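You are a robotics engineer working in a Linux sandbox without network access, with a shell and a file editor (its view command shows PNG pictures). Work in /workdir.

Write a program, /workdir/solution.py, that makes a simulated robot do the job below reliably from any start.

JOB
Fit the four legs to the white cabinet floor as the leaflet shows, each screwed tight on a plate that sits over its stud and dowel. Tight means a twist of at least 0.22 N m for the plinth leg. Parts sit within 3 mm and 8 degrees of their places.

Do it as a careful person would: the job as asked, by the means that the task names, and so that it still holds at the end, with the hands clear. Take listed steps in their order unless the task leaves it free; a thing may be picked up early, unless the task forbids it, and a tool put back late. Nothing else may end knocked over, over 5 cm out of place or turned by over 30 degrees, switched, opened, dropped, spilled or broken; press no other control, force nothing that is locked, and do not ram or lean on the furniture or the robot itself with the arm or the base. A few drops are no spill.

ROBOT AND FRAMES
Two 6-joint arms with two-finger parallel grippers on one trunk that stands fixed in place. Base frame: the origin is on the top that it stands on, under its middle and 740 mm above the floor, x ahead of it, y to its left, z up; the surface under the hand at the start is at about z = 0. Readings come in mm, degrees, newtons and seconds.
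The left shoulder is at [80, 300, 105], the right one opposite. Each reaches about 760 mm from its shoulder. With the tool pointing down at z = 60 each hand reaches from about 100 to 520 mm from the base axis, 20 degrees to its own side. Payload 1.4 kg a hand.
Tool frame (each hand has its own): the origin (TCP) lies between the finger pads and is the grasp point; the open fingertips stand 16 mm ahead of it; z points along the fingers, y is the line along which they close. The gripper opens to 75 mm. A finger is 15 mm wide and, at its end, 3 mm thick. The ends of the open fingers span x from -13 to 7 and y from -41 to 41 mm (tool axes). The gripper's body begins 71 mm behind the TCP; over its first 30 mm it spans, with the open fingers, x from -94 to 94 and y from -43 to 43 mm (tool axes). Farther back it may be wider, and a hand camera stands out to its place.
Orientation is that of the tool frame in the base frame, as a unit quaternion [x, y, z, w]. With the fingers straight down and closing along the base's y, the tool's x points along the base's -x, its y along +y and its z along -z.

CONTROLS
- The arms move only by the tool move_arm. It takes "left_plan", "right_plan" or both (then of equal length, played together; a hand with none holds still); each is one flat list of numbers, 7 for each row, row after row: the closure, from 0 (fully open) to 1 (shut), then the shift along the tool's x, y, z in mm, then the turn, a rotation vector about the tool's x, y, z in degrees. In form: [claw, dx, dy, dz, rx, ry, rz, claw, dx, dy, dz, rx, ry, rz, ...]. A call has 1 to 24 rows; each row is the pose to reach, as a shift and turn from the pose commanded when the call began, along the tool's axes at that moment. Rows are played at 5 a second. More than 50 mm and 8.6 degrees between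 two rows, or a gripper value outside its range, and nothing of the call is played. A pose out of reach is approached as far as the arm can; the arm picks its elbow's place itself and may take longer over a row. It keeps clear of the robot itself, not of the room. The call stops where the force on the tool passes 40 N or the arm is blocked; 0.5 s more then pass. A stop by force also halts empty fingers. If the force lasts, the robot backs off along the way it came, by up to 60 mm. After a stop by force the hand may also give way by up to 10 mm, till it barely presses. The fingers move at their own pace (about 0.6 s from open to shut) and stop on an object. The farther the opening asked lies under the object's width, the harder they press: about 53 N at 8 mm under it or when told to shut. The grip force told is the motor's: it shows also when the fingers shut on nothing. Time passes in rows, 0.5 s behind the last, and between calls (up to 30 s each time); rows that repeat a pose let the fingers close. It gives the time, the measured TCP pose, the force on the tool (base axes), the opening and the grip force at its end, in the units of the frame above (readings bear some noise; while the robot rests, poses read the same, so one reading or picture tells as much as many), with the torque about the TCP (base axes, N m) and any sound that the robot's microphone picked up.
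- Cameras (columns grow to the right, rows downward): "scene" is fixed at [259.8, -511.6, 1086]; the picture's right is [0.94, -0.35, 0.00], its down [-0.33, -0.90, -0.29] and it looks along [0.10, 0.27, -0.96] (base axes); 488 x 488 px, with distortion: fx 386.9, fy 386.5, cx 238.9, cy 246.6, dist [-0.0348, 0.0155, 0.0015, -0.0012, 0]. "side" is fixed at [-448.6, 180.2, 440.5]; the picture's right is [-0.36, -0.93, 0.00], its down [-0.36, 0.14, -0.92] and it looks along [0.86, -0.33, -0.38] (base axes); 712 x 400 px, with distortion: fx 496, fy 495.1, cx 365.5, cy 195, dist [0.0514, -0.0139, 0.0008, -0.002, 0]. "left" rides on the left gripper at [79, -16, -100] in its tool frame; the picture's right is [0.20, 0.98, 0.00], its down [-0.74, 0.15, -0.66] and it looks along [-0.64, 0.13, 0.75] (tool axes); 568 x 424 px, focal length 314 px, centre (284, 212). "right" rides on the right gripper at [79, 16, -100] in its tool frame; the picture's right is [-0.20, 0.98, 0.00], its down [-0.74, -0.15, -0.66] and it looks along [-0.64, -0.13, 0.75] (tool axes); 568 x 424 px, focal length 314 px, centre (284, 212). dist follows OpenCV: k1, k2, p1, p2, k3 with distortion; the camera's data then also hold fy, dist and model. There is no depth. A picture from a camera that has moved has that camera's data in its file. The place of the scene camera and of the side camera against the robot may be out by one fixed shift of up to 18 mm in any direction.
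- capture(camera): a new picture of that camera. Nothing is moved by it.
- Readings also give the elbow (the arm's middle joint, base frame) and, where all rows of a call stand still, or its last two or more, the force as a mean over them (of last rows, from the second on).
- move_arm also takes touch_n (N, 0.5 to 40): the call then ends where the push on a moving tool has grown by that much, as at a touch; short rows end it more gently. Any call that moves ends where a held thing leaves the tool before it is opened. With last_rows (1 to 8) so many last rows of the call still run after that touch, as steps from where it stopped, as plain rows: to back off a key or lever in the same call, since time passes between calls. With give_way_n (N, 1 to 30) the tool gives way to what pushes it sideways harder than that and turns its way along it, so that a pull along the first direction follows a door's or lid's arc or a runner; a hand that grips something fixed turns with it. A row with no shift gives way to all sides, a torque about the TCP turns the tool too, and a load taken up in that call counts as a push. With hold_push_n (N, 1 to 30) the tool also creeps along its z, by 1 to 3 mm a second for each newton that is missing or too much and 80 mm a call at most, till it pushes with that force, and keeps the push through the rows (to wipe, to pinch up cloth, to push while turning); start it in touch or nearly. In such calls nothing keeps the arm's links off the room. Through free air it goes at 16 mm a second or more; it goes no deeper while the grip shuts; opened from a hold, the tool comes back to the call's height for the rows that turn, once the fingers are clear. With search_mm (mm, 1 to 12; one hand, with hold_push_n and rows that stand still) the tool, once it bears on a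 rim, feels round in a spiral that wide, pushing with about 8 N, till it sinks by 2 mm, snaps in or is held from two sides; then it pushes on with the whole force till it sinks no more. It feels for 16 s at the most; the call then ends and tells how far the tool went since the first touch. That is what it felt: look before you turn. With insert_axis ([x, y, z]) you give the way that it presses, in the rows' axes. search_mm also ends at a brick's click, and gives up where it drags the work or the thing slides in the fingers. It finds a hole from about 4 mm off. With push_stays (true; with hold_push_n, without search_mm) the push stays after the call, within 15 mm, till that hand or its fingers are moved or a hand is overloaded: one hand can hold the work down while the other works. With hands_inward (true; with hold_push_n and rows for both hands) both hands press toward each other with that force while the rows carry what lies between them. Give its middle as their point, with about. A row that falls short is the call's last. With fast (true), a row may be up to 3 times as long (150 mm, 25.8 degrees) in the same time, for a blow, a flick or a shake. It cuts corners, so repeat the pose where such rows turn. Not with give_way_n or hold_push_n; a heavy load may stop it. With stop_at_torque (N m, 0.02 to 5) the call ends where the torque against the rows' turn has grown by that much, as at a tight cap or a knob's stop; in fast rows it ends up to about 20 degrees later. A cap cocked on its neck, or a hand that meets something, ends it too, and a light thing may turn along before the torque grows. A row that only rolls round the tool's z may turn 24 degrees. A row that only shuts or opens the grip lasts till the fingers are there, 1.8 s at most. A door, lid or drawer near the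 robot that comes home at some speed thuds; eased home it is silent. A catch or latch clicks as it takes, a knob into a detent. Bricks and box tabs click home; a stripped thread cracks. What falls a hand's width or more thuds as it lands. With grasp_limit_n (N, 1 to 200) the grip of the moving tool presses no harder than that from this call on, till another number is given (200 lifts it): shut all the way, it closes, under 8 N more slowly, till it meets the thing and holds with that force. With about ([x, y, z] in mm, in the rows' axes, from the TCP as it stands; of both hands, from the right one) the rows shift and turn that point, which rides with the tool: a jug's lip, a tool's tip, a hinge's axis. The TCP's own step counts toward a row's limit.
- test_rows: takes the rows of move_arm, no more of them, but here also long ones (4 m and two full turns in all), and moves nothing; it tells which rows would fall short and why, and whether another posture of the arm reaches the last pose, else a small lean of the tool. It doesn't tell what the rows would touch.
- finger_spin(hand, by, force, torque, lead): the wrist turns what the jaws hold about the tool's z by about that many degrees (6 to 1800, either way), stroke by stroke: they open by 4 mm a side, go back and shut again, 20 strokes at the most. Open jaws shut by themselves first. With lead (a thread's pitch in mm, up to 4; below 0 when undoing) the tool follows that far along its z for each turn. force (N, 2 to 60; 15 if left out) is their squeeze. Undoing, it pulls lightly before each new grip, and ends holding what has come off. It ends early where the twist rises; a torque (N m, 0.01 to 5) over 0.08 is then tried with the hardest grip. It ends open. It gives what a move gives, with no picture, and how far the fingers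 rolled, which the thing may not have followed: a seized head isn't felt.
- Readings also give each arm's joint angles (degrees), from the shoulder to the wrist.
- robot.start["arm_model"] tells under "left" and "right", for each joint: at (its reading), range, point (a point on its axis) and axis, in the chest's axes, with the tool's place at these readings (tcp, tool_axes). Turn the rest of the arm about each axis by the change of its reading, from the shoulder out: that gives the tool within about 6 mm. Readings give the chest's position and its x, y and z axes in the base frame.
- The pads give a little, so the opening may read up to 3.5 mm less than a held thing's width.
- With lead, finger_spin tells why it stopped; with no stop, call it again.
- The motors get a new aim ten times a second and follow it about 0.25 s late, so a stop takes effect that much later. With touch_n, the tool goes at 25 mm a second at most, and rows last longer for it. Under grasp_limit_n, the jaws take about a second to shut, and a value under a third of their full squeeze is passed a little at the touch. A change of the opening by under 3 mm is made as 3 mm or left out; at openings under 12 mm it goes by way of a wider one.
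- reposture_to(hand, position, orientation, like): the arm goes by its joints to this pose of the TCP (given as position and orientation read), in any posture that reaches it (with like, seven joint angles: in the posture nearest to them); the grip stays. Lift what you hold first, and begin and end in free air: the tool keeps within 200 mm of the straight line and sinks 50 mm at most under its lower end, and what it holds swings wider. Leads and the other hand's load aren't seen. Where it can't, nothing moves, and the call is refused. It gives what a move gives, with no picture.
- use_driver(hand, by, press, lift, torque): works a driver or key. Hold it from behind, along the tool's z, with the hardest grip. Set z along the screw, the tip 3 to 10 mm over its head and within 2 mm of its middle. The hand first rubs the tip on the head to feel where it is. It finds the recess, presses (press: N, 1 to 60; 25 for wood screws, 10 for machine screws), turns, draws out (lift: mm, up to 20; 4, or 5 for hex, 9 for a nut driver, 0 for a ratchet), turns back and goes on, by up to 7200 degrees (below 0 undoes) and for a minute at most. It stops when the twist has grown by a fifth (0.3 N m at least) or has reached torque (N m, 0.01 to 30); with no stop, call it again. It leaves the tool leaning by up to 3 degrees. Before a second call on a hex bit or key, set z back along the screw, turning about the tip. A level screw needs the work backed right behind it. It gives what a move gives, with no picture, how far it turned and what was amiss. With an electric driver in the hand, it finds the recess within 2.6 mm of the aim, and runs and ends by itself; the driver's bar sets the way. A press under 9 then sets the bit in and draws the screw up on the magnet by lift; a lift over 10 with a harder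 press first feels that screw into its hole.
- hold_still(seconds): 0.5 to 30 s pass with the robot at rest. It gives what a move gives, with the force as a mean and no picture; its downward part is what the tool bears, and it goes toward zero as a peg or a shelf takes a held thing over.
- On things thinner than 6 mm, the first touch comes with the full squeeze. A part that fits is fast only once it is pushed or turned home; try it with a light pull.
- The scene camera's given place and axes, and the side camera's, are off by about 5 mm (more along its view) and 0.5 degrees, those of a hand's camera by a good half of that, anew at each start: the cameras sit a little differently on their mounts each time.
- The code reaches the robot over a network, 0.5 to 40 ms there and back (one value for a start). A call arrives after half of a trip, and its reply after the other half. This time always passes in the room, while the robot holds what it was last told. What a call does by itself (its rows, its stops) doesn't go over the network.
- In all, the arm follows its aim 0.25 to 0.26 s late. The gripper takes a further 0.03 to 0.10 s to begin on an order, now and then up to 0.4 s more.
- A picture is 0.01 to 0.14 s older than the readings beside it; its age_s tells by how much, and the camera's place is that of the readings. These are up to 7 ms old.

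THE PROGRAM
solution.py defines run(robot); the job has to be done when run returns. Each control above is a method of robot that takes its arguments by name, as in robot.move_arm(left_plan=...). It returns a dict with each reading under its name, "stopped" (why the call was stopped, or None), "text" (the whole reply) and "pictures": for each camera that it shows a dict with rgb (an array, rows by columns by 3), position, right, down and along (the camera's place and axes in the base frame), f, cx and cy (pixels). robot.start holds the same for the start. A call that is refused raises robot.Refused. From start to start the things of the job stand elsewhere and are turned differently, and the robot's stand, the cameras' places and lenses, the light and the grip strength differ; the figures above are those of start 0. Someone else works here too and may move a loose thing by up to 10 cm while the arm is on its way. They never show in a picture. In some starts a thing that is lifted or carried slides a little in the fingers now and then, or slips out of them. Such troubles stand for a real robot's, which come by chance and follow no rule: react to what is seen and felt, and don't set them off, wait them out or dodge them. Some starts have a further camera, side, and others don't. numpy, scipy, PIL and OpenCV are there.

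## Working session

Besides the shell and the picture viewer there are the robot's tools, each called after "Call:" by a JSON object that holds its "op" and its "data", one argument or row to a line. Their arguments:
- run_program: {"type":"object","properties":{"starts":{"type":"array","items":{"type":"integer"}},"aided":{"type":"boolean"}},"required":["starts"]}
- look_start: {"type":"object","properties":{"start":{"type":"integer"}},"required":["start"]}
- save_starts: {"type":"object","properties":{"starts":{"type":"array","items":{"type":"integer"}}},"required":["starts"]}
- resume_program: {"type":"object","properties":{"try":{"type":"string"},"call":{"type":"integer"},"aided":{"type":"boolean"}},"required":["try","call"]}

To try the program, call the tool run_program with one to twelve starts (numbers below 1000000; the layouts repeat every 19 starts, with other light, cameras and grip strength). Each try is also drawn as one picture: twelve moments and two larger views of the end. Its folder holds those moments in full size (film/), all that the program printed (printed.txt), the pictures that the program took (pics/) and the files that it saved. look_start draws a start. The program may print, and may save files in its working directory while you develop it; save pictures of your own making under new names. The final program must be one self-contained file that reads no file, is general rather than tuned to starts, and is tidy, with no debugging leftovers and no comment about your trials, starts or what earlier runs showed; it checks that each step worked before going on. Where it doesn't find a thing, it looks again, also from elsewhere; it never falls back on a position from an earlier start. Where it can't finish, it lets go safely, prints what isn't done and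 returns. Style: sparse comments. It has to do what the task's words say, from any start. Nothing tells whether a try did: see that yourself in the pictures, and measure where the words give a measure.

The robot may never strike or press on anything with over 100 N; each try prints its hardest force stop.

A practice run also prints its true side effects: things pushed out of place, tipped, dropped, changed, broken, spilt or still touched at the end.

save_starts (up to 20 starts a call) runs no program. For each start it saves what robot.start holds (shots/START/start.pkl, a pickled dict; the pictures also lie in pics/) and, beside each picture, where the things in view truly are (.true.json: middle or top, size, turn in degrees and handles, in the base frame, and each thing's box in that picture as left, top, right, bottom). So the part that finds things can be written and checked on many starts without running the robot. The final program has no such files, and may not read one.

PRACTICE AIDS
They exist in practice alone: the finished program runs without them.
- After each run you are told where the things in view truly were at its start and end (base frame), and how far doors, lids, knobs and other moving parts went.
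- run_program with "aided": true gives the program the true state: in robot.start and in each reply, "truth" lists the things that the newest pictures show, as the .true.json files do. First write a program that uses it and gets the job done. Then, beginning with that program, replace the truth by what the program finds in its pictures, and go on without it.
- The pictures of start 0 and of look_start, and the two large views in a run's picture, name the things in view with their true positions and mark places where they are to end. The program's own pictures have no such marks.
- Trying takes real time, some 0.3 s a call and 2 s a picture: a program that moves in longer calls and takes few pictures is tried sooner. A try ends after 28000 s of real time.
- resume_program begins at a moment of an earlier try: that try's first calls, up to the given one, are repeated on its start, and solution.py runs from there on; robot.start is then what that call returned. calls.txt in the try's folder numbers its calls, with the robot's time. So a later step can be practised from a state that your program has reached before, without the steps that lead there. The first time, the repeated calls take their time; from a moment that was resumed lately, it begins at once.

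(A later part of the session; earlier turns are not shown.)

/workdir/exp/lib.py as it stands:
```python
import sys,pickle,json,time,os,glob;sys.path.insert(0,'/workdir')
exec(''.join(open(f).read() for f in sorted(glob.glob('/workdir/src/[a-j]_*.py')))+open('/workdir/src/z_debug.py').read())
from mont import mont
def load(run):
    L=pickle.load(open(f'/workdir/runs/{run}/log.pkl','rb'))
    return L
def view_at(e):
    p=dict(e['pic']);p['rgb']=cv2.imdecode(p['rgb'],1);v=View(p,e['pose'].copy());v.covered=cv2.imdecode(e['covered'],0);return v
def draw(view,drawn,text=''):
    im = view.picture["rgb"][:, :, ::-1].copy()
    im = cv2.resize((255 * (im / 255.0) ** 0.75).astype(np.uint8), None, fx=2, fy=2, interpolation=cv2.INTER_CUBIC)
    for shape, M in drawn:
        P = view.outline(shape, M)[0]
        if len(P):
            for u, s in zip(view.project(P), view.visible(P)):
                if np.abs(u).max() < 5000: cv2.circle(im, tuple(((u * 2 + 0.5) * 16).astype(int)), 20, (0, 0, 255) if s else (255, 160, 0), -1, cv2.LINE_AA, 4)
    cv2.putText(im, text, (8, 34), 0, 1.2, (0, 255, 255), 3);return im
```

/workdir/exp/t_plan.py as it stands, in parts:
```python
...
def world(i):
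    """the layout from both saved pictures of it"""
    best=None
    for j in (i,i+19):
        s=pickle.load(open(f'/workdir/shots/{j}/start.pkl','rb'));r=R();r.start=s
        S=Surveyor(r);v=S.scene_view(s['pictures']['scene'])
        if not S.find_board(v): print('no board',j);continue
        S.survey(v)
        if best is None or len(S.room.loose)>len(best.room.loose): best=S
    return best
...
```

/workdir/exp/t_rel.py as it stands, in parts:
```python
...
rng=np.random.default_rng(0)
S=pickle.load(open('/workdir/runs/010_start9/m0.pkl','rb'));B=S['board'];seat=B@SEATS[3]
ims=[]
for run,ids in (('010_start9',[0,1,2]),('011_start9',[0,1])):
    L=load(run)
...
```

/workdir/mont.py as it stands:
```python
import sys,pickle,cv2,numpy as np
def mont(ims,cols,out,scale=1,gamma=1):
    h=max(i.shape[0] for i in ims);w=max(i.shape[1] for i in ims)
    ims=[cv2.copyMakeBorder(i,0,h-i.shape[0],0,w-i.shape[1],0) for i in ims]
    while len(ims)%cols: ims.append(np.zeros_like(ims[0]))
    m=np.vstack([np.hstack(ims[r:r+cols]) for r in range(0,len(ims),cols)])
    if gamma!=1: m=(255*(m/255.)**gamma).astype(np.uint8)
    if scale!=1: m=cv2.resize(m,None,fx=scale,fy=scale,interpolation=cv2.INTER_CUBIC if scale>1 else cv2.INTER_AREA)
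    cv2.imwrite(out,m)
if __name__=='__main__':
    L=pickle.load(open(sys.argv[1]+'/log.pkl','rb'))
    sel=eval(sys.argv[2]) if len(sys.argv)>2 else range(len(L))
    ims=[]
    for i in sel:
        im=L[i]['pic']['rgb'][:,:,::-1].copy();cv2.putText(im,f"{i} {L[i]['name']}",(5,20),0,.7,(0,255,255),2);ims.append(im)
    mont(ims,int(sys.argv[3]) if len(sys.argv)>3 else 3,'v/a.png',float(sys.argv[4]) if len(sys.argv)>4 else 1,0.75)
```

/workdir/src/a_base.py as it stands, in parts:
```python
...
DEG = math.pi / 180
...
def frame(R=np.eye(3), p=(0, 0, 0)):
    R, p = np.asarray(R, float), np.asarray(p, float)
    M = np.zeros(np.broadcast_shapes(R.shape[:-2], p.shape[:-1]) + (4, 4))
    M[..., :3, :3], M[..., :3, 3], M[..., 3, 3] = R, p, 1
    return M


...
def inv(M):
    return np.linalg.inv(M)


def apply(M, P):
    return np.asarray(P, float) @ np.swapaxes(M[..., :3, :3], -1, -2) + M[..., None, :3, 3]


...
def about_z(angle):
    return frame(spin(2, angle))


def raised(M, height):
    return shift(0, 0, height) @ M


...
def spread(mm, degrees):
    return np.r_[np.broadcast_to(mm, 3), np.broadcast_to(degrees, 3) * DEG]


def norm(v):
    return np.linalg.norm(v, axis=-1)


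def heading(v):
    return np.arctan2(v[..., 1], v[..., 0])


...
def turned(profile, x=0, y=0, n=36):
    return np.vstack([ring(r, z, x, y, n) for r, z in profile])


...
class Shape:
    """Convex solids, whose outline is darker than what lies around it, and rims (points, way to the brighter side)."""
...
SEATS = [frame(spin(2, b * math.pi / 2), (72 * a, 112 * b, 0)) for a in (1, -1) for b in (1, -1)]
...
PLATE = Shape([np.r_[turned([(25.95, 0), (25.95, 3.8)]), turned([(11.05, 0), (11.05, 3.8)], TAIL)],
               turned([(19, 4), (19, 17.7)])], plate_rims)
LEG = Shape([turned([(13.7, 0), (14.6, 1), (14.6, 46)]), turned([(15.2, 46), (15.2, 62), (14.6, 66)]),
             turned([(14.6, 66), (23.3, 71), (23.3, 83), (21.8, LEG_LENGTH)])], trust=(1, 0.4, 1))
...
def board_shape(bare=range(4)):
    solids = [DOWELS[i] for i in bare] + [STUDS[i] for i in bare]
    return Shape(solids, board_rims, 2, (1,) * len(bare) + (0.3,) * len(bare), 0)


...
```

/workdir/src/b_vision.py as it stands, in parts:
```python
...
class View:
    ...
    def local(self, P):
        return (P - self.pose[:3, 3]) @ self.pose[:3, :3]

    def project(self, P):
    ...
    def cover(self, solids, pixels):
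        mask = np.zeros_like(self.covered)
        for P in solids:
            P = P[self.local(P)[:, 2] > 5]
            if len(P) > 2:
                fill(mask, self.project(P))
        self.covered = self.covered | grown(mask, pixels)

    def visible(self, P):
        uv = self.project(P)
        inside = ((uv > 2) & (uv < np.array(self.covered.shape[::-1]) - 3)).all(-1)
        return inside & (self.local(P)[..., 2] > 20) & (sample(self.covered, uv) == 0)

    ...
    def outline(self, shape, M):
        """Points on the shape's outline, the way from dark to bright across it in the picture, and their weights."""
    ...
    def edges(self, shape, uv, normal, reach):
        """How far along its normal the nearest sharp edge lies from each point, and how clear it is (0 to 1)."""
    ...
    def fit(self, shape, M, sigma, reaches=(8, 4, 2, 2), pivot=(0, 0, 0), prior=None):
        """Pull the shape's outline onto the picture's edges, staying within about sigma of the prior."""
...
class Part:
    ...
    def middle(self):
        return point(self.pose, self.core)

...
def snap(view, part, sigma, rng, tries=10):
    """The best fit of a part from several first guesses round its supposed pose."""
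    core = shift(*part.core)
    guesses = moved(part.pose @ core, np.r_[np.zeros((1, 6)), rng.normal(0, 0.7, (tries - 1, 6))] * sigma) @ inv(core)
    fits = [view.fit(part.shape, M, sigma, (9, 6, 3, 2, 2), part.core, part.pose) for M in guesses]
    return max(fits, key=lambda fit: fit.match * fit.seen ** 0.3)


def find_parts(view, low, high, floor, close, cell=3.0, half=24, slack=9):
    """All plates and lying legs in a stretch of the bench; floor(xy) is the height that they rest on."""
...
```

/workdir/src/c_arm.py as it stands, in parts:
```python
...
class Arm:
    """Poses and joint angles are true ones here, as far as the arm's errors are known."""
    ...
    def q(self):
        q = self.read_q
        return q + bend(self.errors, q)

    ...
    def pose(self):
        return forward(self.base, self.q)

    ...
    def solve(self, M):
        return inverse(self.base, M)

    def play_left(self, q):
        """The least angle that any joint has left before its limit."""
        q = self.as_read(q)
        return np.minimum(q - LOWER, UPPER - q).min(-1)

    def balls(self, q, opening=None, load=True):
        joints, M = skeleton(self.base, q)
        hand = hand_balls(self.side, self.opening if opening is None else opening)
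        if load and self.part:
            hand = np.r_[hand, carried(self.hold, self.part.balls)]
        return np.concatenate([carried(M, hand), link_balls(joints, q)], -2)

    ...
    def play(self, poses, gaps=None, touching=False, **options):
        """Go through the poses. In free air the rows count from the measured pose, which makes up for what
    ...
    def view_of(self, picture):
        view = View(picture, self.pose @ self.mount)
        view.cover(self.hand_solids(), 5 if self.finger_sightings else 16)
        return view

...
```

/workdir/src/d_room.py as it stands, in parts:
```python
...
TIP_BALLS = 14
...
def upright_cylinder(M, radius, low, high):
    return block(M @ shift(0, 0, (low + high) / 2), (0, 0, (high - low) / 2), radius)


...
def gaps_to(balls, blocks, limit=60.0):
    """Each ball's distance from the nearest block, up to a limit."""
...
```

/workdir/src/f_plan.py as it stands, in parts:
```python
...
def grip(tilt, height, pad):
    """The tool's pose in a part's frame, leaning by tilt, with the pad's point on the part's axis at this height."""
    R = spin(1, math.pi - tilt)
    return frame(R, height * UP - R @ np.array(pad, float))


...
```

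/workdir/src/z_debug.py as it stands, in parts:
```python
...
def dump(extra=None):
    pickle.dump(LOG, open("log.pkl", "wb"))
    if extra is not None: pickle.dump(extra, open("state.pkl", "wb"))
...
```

View /workdir/v/a.png

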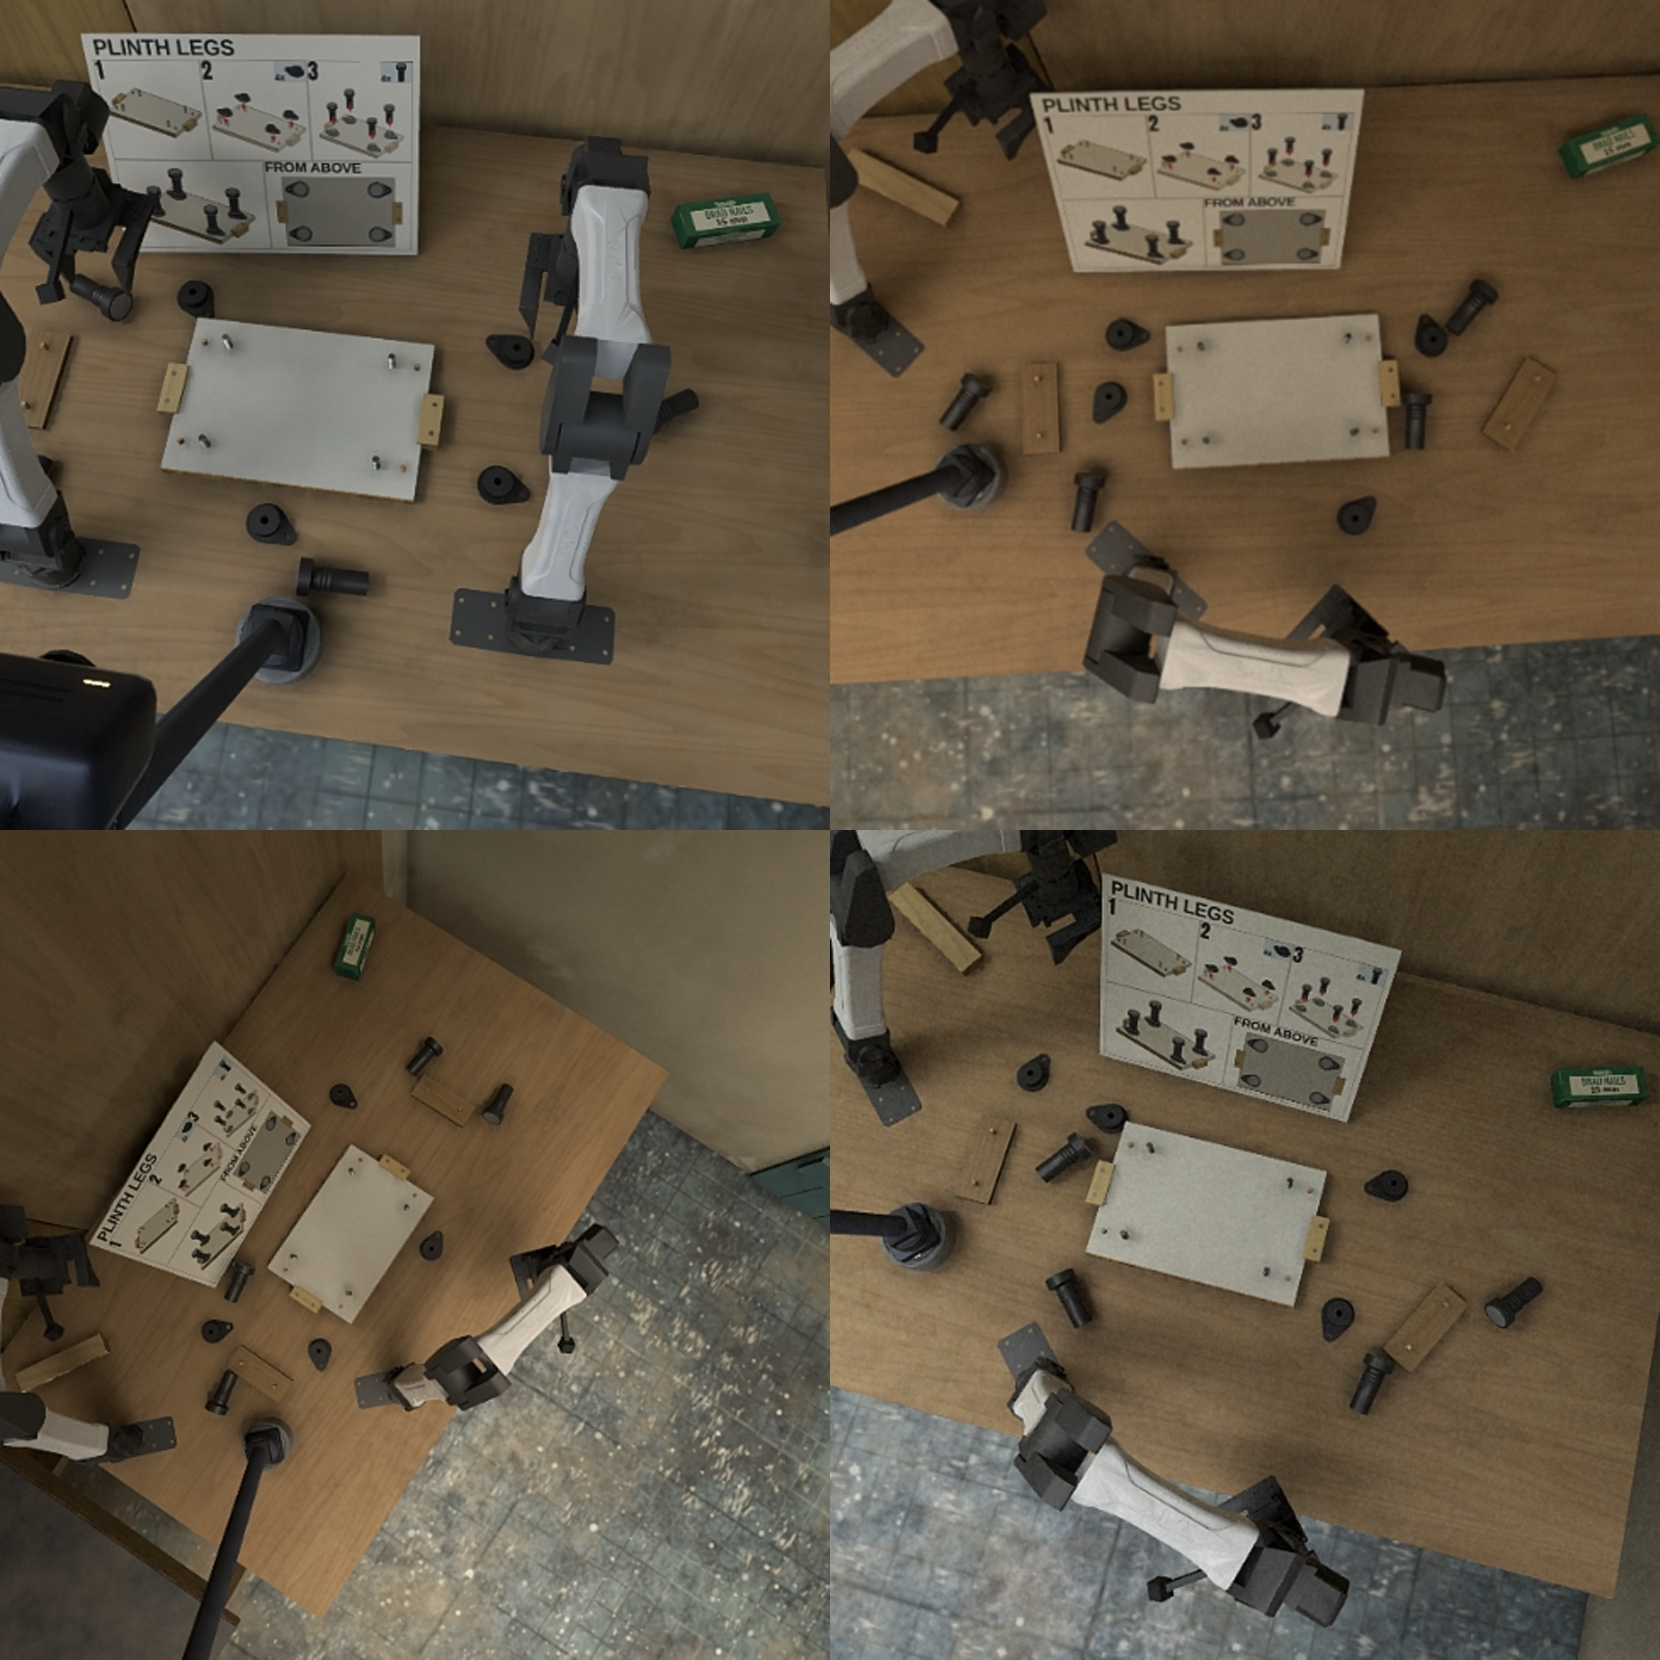

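```bash
cd /workdir/exp && cat > t_far.py <<'EOF'
from t_plan import *
def analyse(i,xy,kind='leg'):
    S=world(i);room=S.room
    T=[t for t in json.load(open(f'../shots/{i}/pics/000_scene.true.json'))['things'] if t['name'] in('leg plate','plinth leg')]
    off=np.median([min((np.array(t['centre'][:2])-p.middle[:2] for t in T),key=norm) for p in room.loose],0)
    for a in S.arms: a.errors=a.errors.copy();a.errors[:2]=-off
    part=min(room.loose,key=lambda p:norm(p.middle[:2]+off-xy));print('layout',i,part.middle[:2]+off,heading(part.pose[:3,2])/DEG)
    for arm in S.arms:
      blocks=room.blocks(arm,[part],other_arm=False)
      for h,gap in ((77,64),(50,46),(32,46),(12,46)):
        for pad in (4,11):
            ts=np.arange(-177,180,3)*DEG;tu=np.arange(72)*5*DEG
            G=about_z(tu)@np.array([grip(t,h,(0,0,pad)) for t in ts])[:,None]
            tools=part.pose@G;q=arm.solve(tools);play=arm.play_left(q)/DEG
            ok=play>1
            if not ok.any(): continue
            b=arm.balls(q[ok],gap,load=False);g=np.minimum(gaps_to(b,blocks,25),b[...,2]-b[...,3])
            own=gaps_to(b[:,:-10],[upright_cylinder(frame(p=arm.base),45,-105,45)],25).min(1)
            tip,rest=g[:,:TIP_BALLS].min(1),np.minimum(g[:,TIP_BALLS:].min(1),own)
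            sc=np.minimum(np.minimum(tip*2,rest),play[ok]*3)-4*np.abs(tools[ok][:,2,1]);k=sc.argmax();it,iu=np.argwhere(ok)[k]
            if sc[k]>-8: print(f'  {arm.side} h{h} pad{pad} t={ts[it]/DEG:.0f} turn={tu[iu]/DEG:.0f} yz={tools[it,iu,2,1]:.2f} tip={tip[k]:.1f} rest={rest[k]:.1f} play={play[it,iu]:.1f} q={(q[it,iu]/DEG).round()}')
for i,xy in ((15,(764,-494)),(18,(743,-546)),(13,(701,-398)),(13,(511,-448)),(18,(244,-5)),(5,(80,-50)),(14,(88,39))): analyse(i,np.array(xy))
EOF
python3 t_far.py
```

```text
layout 15 [ 763.76 -494.4 ] -55.181989427633255
  right h77 pad11 t=144 turn=40 yz=0.64 tip=-1.9 rest=-2.0 play=7.4 q=[-16.  78.  31.   2.  14.  48.]
  right h50 pad4 t=138 turn=35 yz=0.57 tip=-1.3 rest=2.8 play=2.8 q=[-15.  78.  26.  14.  13.  46.]
  right h50 pad11 t=135 turn=35 yz=0.57 tip=1.8 rest=12.4 play=2.1 q=[-16.  77.  25.  17.  10.  46.]
  right h32 pad4 t=138 turn=30 yz=0.50 tip=-2.3 rest=-0.3 play=10.0 q=[-13.  73.  33.  13.  17.  44.]
  right h32 pad11 t=138 turn=25 yz=0.42 tip=2.7 rest=2.3 play=1.9 q=[-12.  76.  25.  22.  20.  42.]
  right h12 pad11 t=132 turn=25 yz=0.42 tip=0.2 rest=13.8 play=3.3 q=[-12.  74.  26.  27.  16.  43.]
layout 18 [ 741.02 -541.12] -173.66986036474998
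  right h77 pad4 t=-33 turn=200 yz=-0.34 tip=3.1 rest=7.6 play=2.2 q=[-21.  73.  25.  31. -11. -34.]
  right h77 pad11 t=-33 turn=200 yz=-0.34 tip=7.4 rest=11.9 play=9.4 q=[-22.  69.  33.  28. -11. -34.]
  right h50 pad4 t=-30 turn=210 yz=-0.50 tip=-0.4 rest=-4.4 play=2.4 q=[-19.  75.  26.  22.  -7. -41.]
  right h50 pad11 t=-33 turn=215 yz=-0.57 tip=1.9 rest=5.2 play=9.7 q=[-18.  71.  33.  19.  -2. -44.]
  right h32 pad11 t=-30 turn=220 yz=-0.64 tip=-1.9 rest=-4.0 play=7.7 q=[-17.  74.  31.  14.  -1. -48.]
layout 13 [ 700.78 -399.41] 2.132195126837197
  right h77 pad4 t=132 turn=350 yz=-0.17 tip=8.3 rest=2.2 play=3.6 q=[ -7.  71.  27.  31.   0. -13.]
  right h77 pad11 t=135 turn=10 yz=0.17 tip=12.7 rest=6.3 play=6.7 q=[-13.  70.  30.  29. -19.  -2.]
  right h50 pad4 t=126 turn=355 yz=-0.09 tip=7.9 rest=-0.5 play=3.0 q=[ -9.  70.  26.  40.  -4. -11.]
  right h50 pad11 t=126 turn=0 yz=0.00 tip=15.1 rest=5.9 play=2.0 q=[-10.  70.  25.  42.  -9.  -9.]
  right h32 pad4 t=123 turn=0 yz=0.00 tip=7.5 rest=5.3 play=5.7 q=[-11.  68.  29.  43.  -8. -10.]
  right h32 pad11 t=120 turn=345 yz=-0.26 tip=6.8 rest=11.5 play=8.7 q=[ -6.  66.  32.  43.   8. -14.]
  right h12 pad4 t=120 turn=0 yz=0.00 tip=4.7 rest=5.2 play=14.7 q=[-11.  63.  38.  42.  -8. -10.]
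  right h12 pad11 t=120 turn=355 yz=-0.09 tip=5.3 rest=11.4 play=21.2 q=[ -9.  59.  44.  39.  -3. -12.]
layout 13 [ 511.22 -448.59] 40.031182945216955
  right h77 pad4 t=135 turn=20 yz=0.34 tip=2.0 rest=10.5 play=25.8 q=[-29.  53.  59.  62. -55. -58.]
  right h77 pad11 t=-111 turn=200 yz=-0.34 tip=6.9 rest=25.0 play=6.5 q=[-30.  58.  50.  81. -33. 109.]
  right h50 pad4 t=-93 turn=185 yz=-0.09 tip=7.1 rest=25.0 play=4.6 q=[-26.  45.  67.  68. -12. 113.]
  right h50 pad11 t=129 turn=10 yz=0.17 tip=9.5 rest=24.3 play=34.0 q=[-30.  43.  72.  54. -47. -62.]
  right h32 pad4 t=81 turn=0 yz=0.00 tip=7.8 rest=23.0 play=6.3 q=[-14.  59.  40.  82.   1. -55.]
  right h32 pad11 t=84 turn=0 yz=0.00 tip=14.8 rest=25.0 play=8.6 q=[-15.  56.  44.  79.  -1. -55.]
  right h12 pad4 t=81 turn=0 yz=0.00 tip=5.2 rest=25.0 play=11.1 q=[-16.  54.  50.  77.   1. -56.]
  right h12 pad11 t=81 turn=0 yz=0.00 tip=12.2 rest=25.0 play=9.5 q=[-16.  54.  48.  79.   1. -56.]
layout 18 [247.94  -0.  ] 6.49586269241937
  left h77 pad4 t=135 turn=340 yz=-0.34 tip=2.0 rest=10.6 play=37.0 q=[-67.   3. 139.  -1. -43. -65.]
  left h77 pad11 t=90 turn=340 yz=-0.34 tip=8.5 rest=25.0 play=55.0 q=[-45.  12. 115.  33.   7. -51.]
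  left h50 pad4 t=-84 turn=180 yz=0.00 tip=10.2 rest=25.0 play=8.7 q=[-64.  18. 107.  54.  -1. 109.]
  left h50 pad11 t=-117 turn=180 yz=0.00 tip=15.6 rest=25.0 play=22.9 q=[-79.  19. 118.  40. -34.  95.]
  left h32 pad4 t=-84 turn=180 yz=0.00 tip=7.8 rest=25.0 play=11.6 q=[-67.  17. 109.  54.  -1. 106.]
  left h32 pad11 t=-111 turn=180 yz=0.00 tip=13.5 rest=25.0 play=24.1 q=[-80.  18. 117.  44. -28.  94.]
  left h12 pad4 t=-84 turn=180 yz=0.00 tip=5.2 rest=25.0 play=14.9 q=[-70.  17. 110.  53.  -1. 103.]
  left h12 pad11 t=-84 turn=180 yz=0.00 tip=12.2 rest=25.0 play=15.0 q=[-70.  16. 109.  54.  -1. 103.]
  right h77 pad4 t=87 turn=340 yz=-0.34 tip=1.9 rest=25.0 play=6.1 q=[56. 45. 66. 82. 16. 53.]
  right h77 pad11 t=90 turn=340 yz=-0.34 tip=8.5 rest=25.0 play=7.1 q=[57. 43. 67. 81. 18. 54.]
  right h50 pad4 t=81 turn=0 yz=-0.00 tip=10.2 rest=25.0 play=26.9 q=[52. 30. 90. 61. -1. 45.]
  right h50 pad11 t=78 turn=0 yz=-0.00 tip=12.7 rest=25.0 play=22.7 q=[51. 31. 87. 65. -3. 44.]
  right h32 pad4 t=81 turn=0 yz=-0.00 tip=7.8 rest=25.0 play=28.7 q=[53. 27. 95. 59. -1. 47.]
  right h32 pad11 t=75 turn=0 yz=-0.00 tip=14.5 rest=25.0 play=22.2 q=[51. 31. 89. 66. -5. 45.]
  right h12 pad4 t=81 turn=0 yz=-0.00 tip=5.2 rest=25.0 play=30.7 q=[56. 25. 99. 57. -1. 49.]
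  right h12 pad11 t=81 turn=0 yz=-0.00 tip=12.2 rest=25.0 play=29.2 q=[56. 24. 98. 59. -1. 49.]
layout 5 [ 77.07 -54.69] 92.70635490628838
  left h77 pad4 t=-102 turn=205 yz=-0.42 tip=-3.0 rest=3.6 play=2.5 q=[-78.  46.  73.  85.  21.  15.]
  left h77 pad11 t=-99 turn=215 yz=-0.57 tip=-2.0 rest=17.7 play=1.4 q=[-74.  46.  73.  87.  29.  21.]
  left h50 pad4 t=-99 turn=185 yz=-0.09 tip=7.6 rest=14.6 play=5.2 q=[-85.  46.  67.  83.   4.   3.]
  left h50 pad11 t=-96 turn=195 yz=-0.26 tip=10.4 rest=20.6 play=6.8 q=[-81.  44.  70.  81.  13.   8.]
  left h32 pad4 t=-93 turn=185 yz=-0.09 tip=5.4 rest=12.8 play=10.8 q=[-85.  45.  69.  77.   5.   2.]
  left h32 pad11 t=-90 turn=190 yz=-0.17 tip=10.3 rest=22.1 play=13.4 q=[-83.  42.  72.  75.   9.   4.]
  left h12 pad4 t=-90 turn=185 yz=-0.09 tip=2.9 rest=8.9 play=12.0 q=[-85.  46.  65.  76.   5.   2.]
  left h12 pad11 t=-87 turn=190 yz=-0.17 tip=7.9 rest=17.6 play=14.9 q=[-83.  43.  69.  73.  10.   4.]
  right h77 pad4 t=141 turn=15 yz=0.26 tip=-3.0 rest=-4.9 play=9.5 q=[ 70. -24. 166. -18. -28.  -1.]
  right h77 pad11 t=132 turn=25 yz=0.42 tip=-2.0 rest=13.6 play=20.7 q=[ 64. -17. 155.   1. -40.  -5.]
  right h50 pad4 t=129 turn=5 yz=0.09 tip=8.1 rest=16.1 play=15.7 q=[ 78. -31. 160.   6. -15.  -7.]
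  right h50 pad11 t=129 turn=5 yz=0.09 tip=12.0 rest=21.7 play=16.0 q=[ 77. -33. 160.   8. -15.  -8.]
  right h32 pad4 t=126 turn=0 yz=-0.00 tip=7.6 rest=19.8 play=15.1 q=[ 82. -36. 161.  12.  -7.  -8.]
  right h32 pad11 t=126 turn=0 yz=-0.00 tip=12.7 rest=24.7 play=15.6 q=[ 81. -38. 161.  15.  -8.  -8.]
  right h12 pad4 t=126 turn=0 yz=-0.00 tip=5.0 rest=9.9 play=12.4 q=[ 80. -43. 164.  16.  -9.  -9.]
  right h12 pad11 t=111 turn=5 yz=0.09 tip=8.6 rest=18.0 play=26.6 q=[ 78. -26. 149.  30. -12. -11.]
layout 14 [114.45  36.86] -48.629972553942
  left h77 pad4 t=-15 turn=110 yz=0.00 tip=25.0 rest=25.0 play=9.1 q=[-71.  21.  94.  79.   6. -23.]
  left h77 pad11 t=-12 turn=110 yz=0.00 tip=25.0 rest=25.0 play=10.1 q=[-71.  19.  94.  78.   5. -24.]
  left h50 pad4 t=-21 turn=110 yz=0.00 tip=25.0 rest=25.0 play=9.5 q=[-70.  28.  93.  78.   8. -21.]
  left h50 pad11 t=-18 turn=110 yz=0.00 tip=25.0 rest=25.0 play=10.6 q=[-70.  25.  94.  77.   7. -22.]
  left h32 pad4 t=-24 turn=110 yz=0.00 tip=20.4 rest=25.0 play=10.4 q=[-69.  32.  93.  78.   9. -21.]
  left h32 pad11 t=-24 turn=110 yz=0.00 tip=25.0 rest=25.0 play=8.8 q=[-69.  32.  91.  79.   9. -20.]
  left h12 pad4 t=48 turn=110 yz=0.00 tip=1.0 rest=4.0 play=20.5 q=[-93. -19. 155.   6. -33. -35.]
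  left h12 pad11 t=0 turn=110 yz=0.00 tip=8.0 rest=25.0 play=35.1 q=[-74.  12. 115.  53.   0. -27.]
  right h77 pad4 t=-54 turn=110 yz=0.00 tip=25.0 rest=25.0 play=11.7 q=[ 53.   8. 133.  26. -53. 106.]
  right h77 pad11 t=-54 turn=110 yz=0.00 tip=25.0 rest=25.0 play=13.6 q=[ 51.   7. 133.  28. -53. 104.]
  right h50 pad4 t=-42 turn=110 yz=0.00 tip=25.0 rest=25.0 play=10.5 q=[ 56.   8. 131.  29. -41. 108.]
  right h50 pad11 t=-42 turn=110 yz=0.00 tip=25.0 rest=25.0 play=11.7 q=[ 55.   7. 131.  31. -41. 106.]
  right h32 pad4 t=-33 turn=110 yz=0.00 tip=20.5 rest=25.0 play=8.4 q=[ 59.   9. 130.  31. -31. 110.]
  right h32 pad11 t=-33 turn=110 yz=0.00 tip=25.0 rest=25.0 play=9.3 q=[ 59.   8. 129.  33. -32. 109.]
  right h12 pad4 t=48 turn=300 yz=-0.00 tip=1.0 rest=2.9 play=41.3 q=[ 65.  12. 123.  32. -47. -73.]
  right h12 pad11 t=0 turn=285 yz=0.00 tip=8.0 rest=18.0 play=30.3 q=[ 86.  25.  97.  58.  -0. -42.]
```

```bash
cd /workdir/exp && cat > t_legdim.py <<'EOF'
from lib import *
rng=np.random.default_rng(0)
S=pickle.load(open('/workdir/runs/010_start9/m0.pkl','rb'));B=S['board'];seat=B@SEATS[3]
def legshape(p):
    rt,ch,rr,z0,z1,z2,rf,tc=p
    return Shape([turned([(rt-ch,0),(rt,ch),(rt,46)]),turned([(rr,46),(rr,62),(rt,z0)]),turned([(rt,z0),(rf,z1),(rf,z2),(rf-tc,85)])],trust=(1,.4,1))
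data=[]
for run,ids,hs in (('010_start9',[2],[12]),('011_start9',[0,1],[12,12]),('013_start9',[0],[4.5]),('014_start9',range(6),[4.5-(96+192*k)/240 for k in range(6)])):
    L=load(run)
    for i,h in zip(ids,hs):
        e=L[i];v=view_at(e);M=e['drawn'][0];v2=view_at(e)
        v2.cover([apply(M,P) for P in LEG.solids],3)
        sh=board_shape([0,2]);sh=Shape(sh.solids+[apply(SEATS[k],P) for k in (1,3) for P in PLATE.solids],sh.rims,2,sh.trust+(1,)*4,0)
        b=v2.fit(sh,B,spread(6,1.5),(8,4,2,2))
        data.append((v,M,raised(b.pose@SEATS[3],18+h)[:3,3],h))
side=[]
for f in sorted(glob.glob('../shots/*/start.pkl')):
    s=pickle.load(open(f,'rb'))
    class R: start=s
    for sd in('left','right'):
        T=json.load(open(f.replace('start.pkl',f'pics/000_{sd}.true.json')))['things']
        for t in T:
            ks=[k for k in t if 'box' in k]
            if 'plinth' in t['name'] and ks:
                b=t[ks[0]]
                if (b[2]-b[0])*(b[3]-b[1])>7000:
                    a=Arm(R,sd);v=a.view_of(s['pictures'][sd]);c=np.array(t['centre'])
                    ps=[p for p in find_parts(v,c[:2]-40,c[:2]+40,lambda xy:0,True) if p.kind=='leg']
                    if ps:
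                        ft=snap(v,ps[0],spread((8,8,10),6),rng)
                        if ft.match>.85 and ft.seen>.8: side.append((v,ft.pose))
print(len(side))
pickle.dump((data,side),open('/tmp/legdata.pkl','wb')) if 0 else None
def report(p,show=False):
    sh=legshape(p);E=[];res=[]
    for v,M,ref,h in data:
        f=v.fit(sh,M,spread(4,4),(4,2,2,2),(0,0,42));d=f.pose[:3,3]-ref;u=v.pose[:3,3]-ref;u=u[:2]/norm(u[:2])
        E.append((d[:2]@u,d[:2]@[-u[1],u[0]],d[2],f.pose[:2,2]@u/DEG,f.match))
    E=np.array(E)
    Z=[]
    for v,M in side+[(d[0],d[1]) for d in data]:
        f=v.fit(sh,M,spread(8,6),(4,2,2,2),(0,0,42));P,n,w=v.outline(sh,f.pose);s=v.visible(P);P,n=P[s],n[s]
        o,c=v.edges(sh,v.project(P),n,2);X=apply(inv(f.pose),P);Z.append(np.c_[X[:,2],o*v.local(P)[:,2]/314,c])
    Z=np.vstack(Z[:len(side)]);Z=Z[Z[:,2]>.4]
    print(p,'\n',E[3:].mean(0),E[3:].std(0),'z',E[:,2].mean())
    print('  ',[(b,round(float(np.median(Z[(Z[:,0]>=b)&(Z[:,0]<c),1])),2)) for b,c in zip([-1,.5,2,20,44,64,67,70,72,82,84],[.5,2,20,44,64,67,70,72,82,84,86]) if ((Z[:,0]>=b)&(Z[:,0]<c)).sum()>5])
for p in eval(sys.argv[1]): report(p)
EOF
python3 t_legdim.py "[(14.6,1,15.2,66,71,83,23.3,1.5),(14.9,.3,15.5,66,71,83,23.6,1.5),(15,.1,15.6,66,71,83.5,23.7,1.5),(14.85,.1,15.5,66,71,83.5,23.6,1.5)]"
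```

```text
8
(14.6, 1, 15.2, 66, 71, 83, 23.3, 1.5) 
 [1.96 0.27 2.24 0.1  0.85] [0.07 0.21 0.31 0.13 0.06] z 2.1711269556143598
   [(-1, 0.02), (0.5, 0.02), (2, -0.07), (20, -0.09), (44, -0.07), (67, 0.08), (70, 0.11), (72, -0.54), (82, -0.04), (84, 0.05)]
(14.9, 0.3, 15.5, 66, 71, 83, 23.6, 1.5) 
 [0.79 0.3  1.19 0.13 0.85] [0.1  0.22 0.32 0.12 0.07] z 1.1300152811402717
   [(-1, 0.02), (0.5, -0.02), (2, -0.08), (20, -0.14), (44, -0.17), (67, 0.15), (70, 0.02), (72, -0.43), (82, -0.11), (84, 0.06)]
(15, 0.1, 15.6, 66, 71, 83.5, 23.7, 1.5) 
 [0.36 0.3  0.75 0.12 0.85] [0.1  0.22 0.28 0.12 0.07] z 0.7145835226239925
   [(-1, 0.03), (0.5, 0.04), (2, -0.06), (20, -0.14), (44, -0.22), (67, 0.02), (70, 0.05), (72, -0.44), (82, -0.23), (84, 0.05)]
(14.85, 0.1, 15.5, 66, 71, 83.5, 23.6, 1.5) 
 [0.71 0.27 1.1  0.15 0.85] [0.09 0.22 0.28 0.13 0.06] z 1.0700562168003622
   [(-1, 0.02), (0.5, -0.03), (2, -0.06), (20, -0.1), (44, -0.16), (67, 0.06), (70, 0.04), (72, -0.5), (82, -0.21), (84, 0.07)]
```

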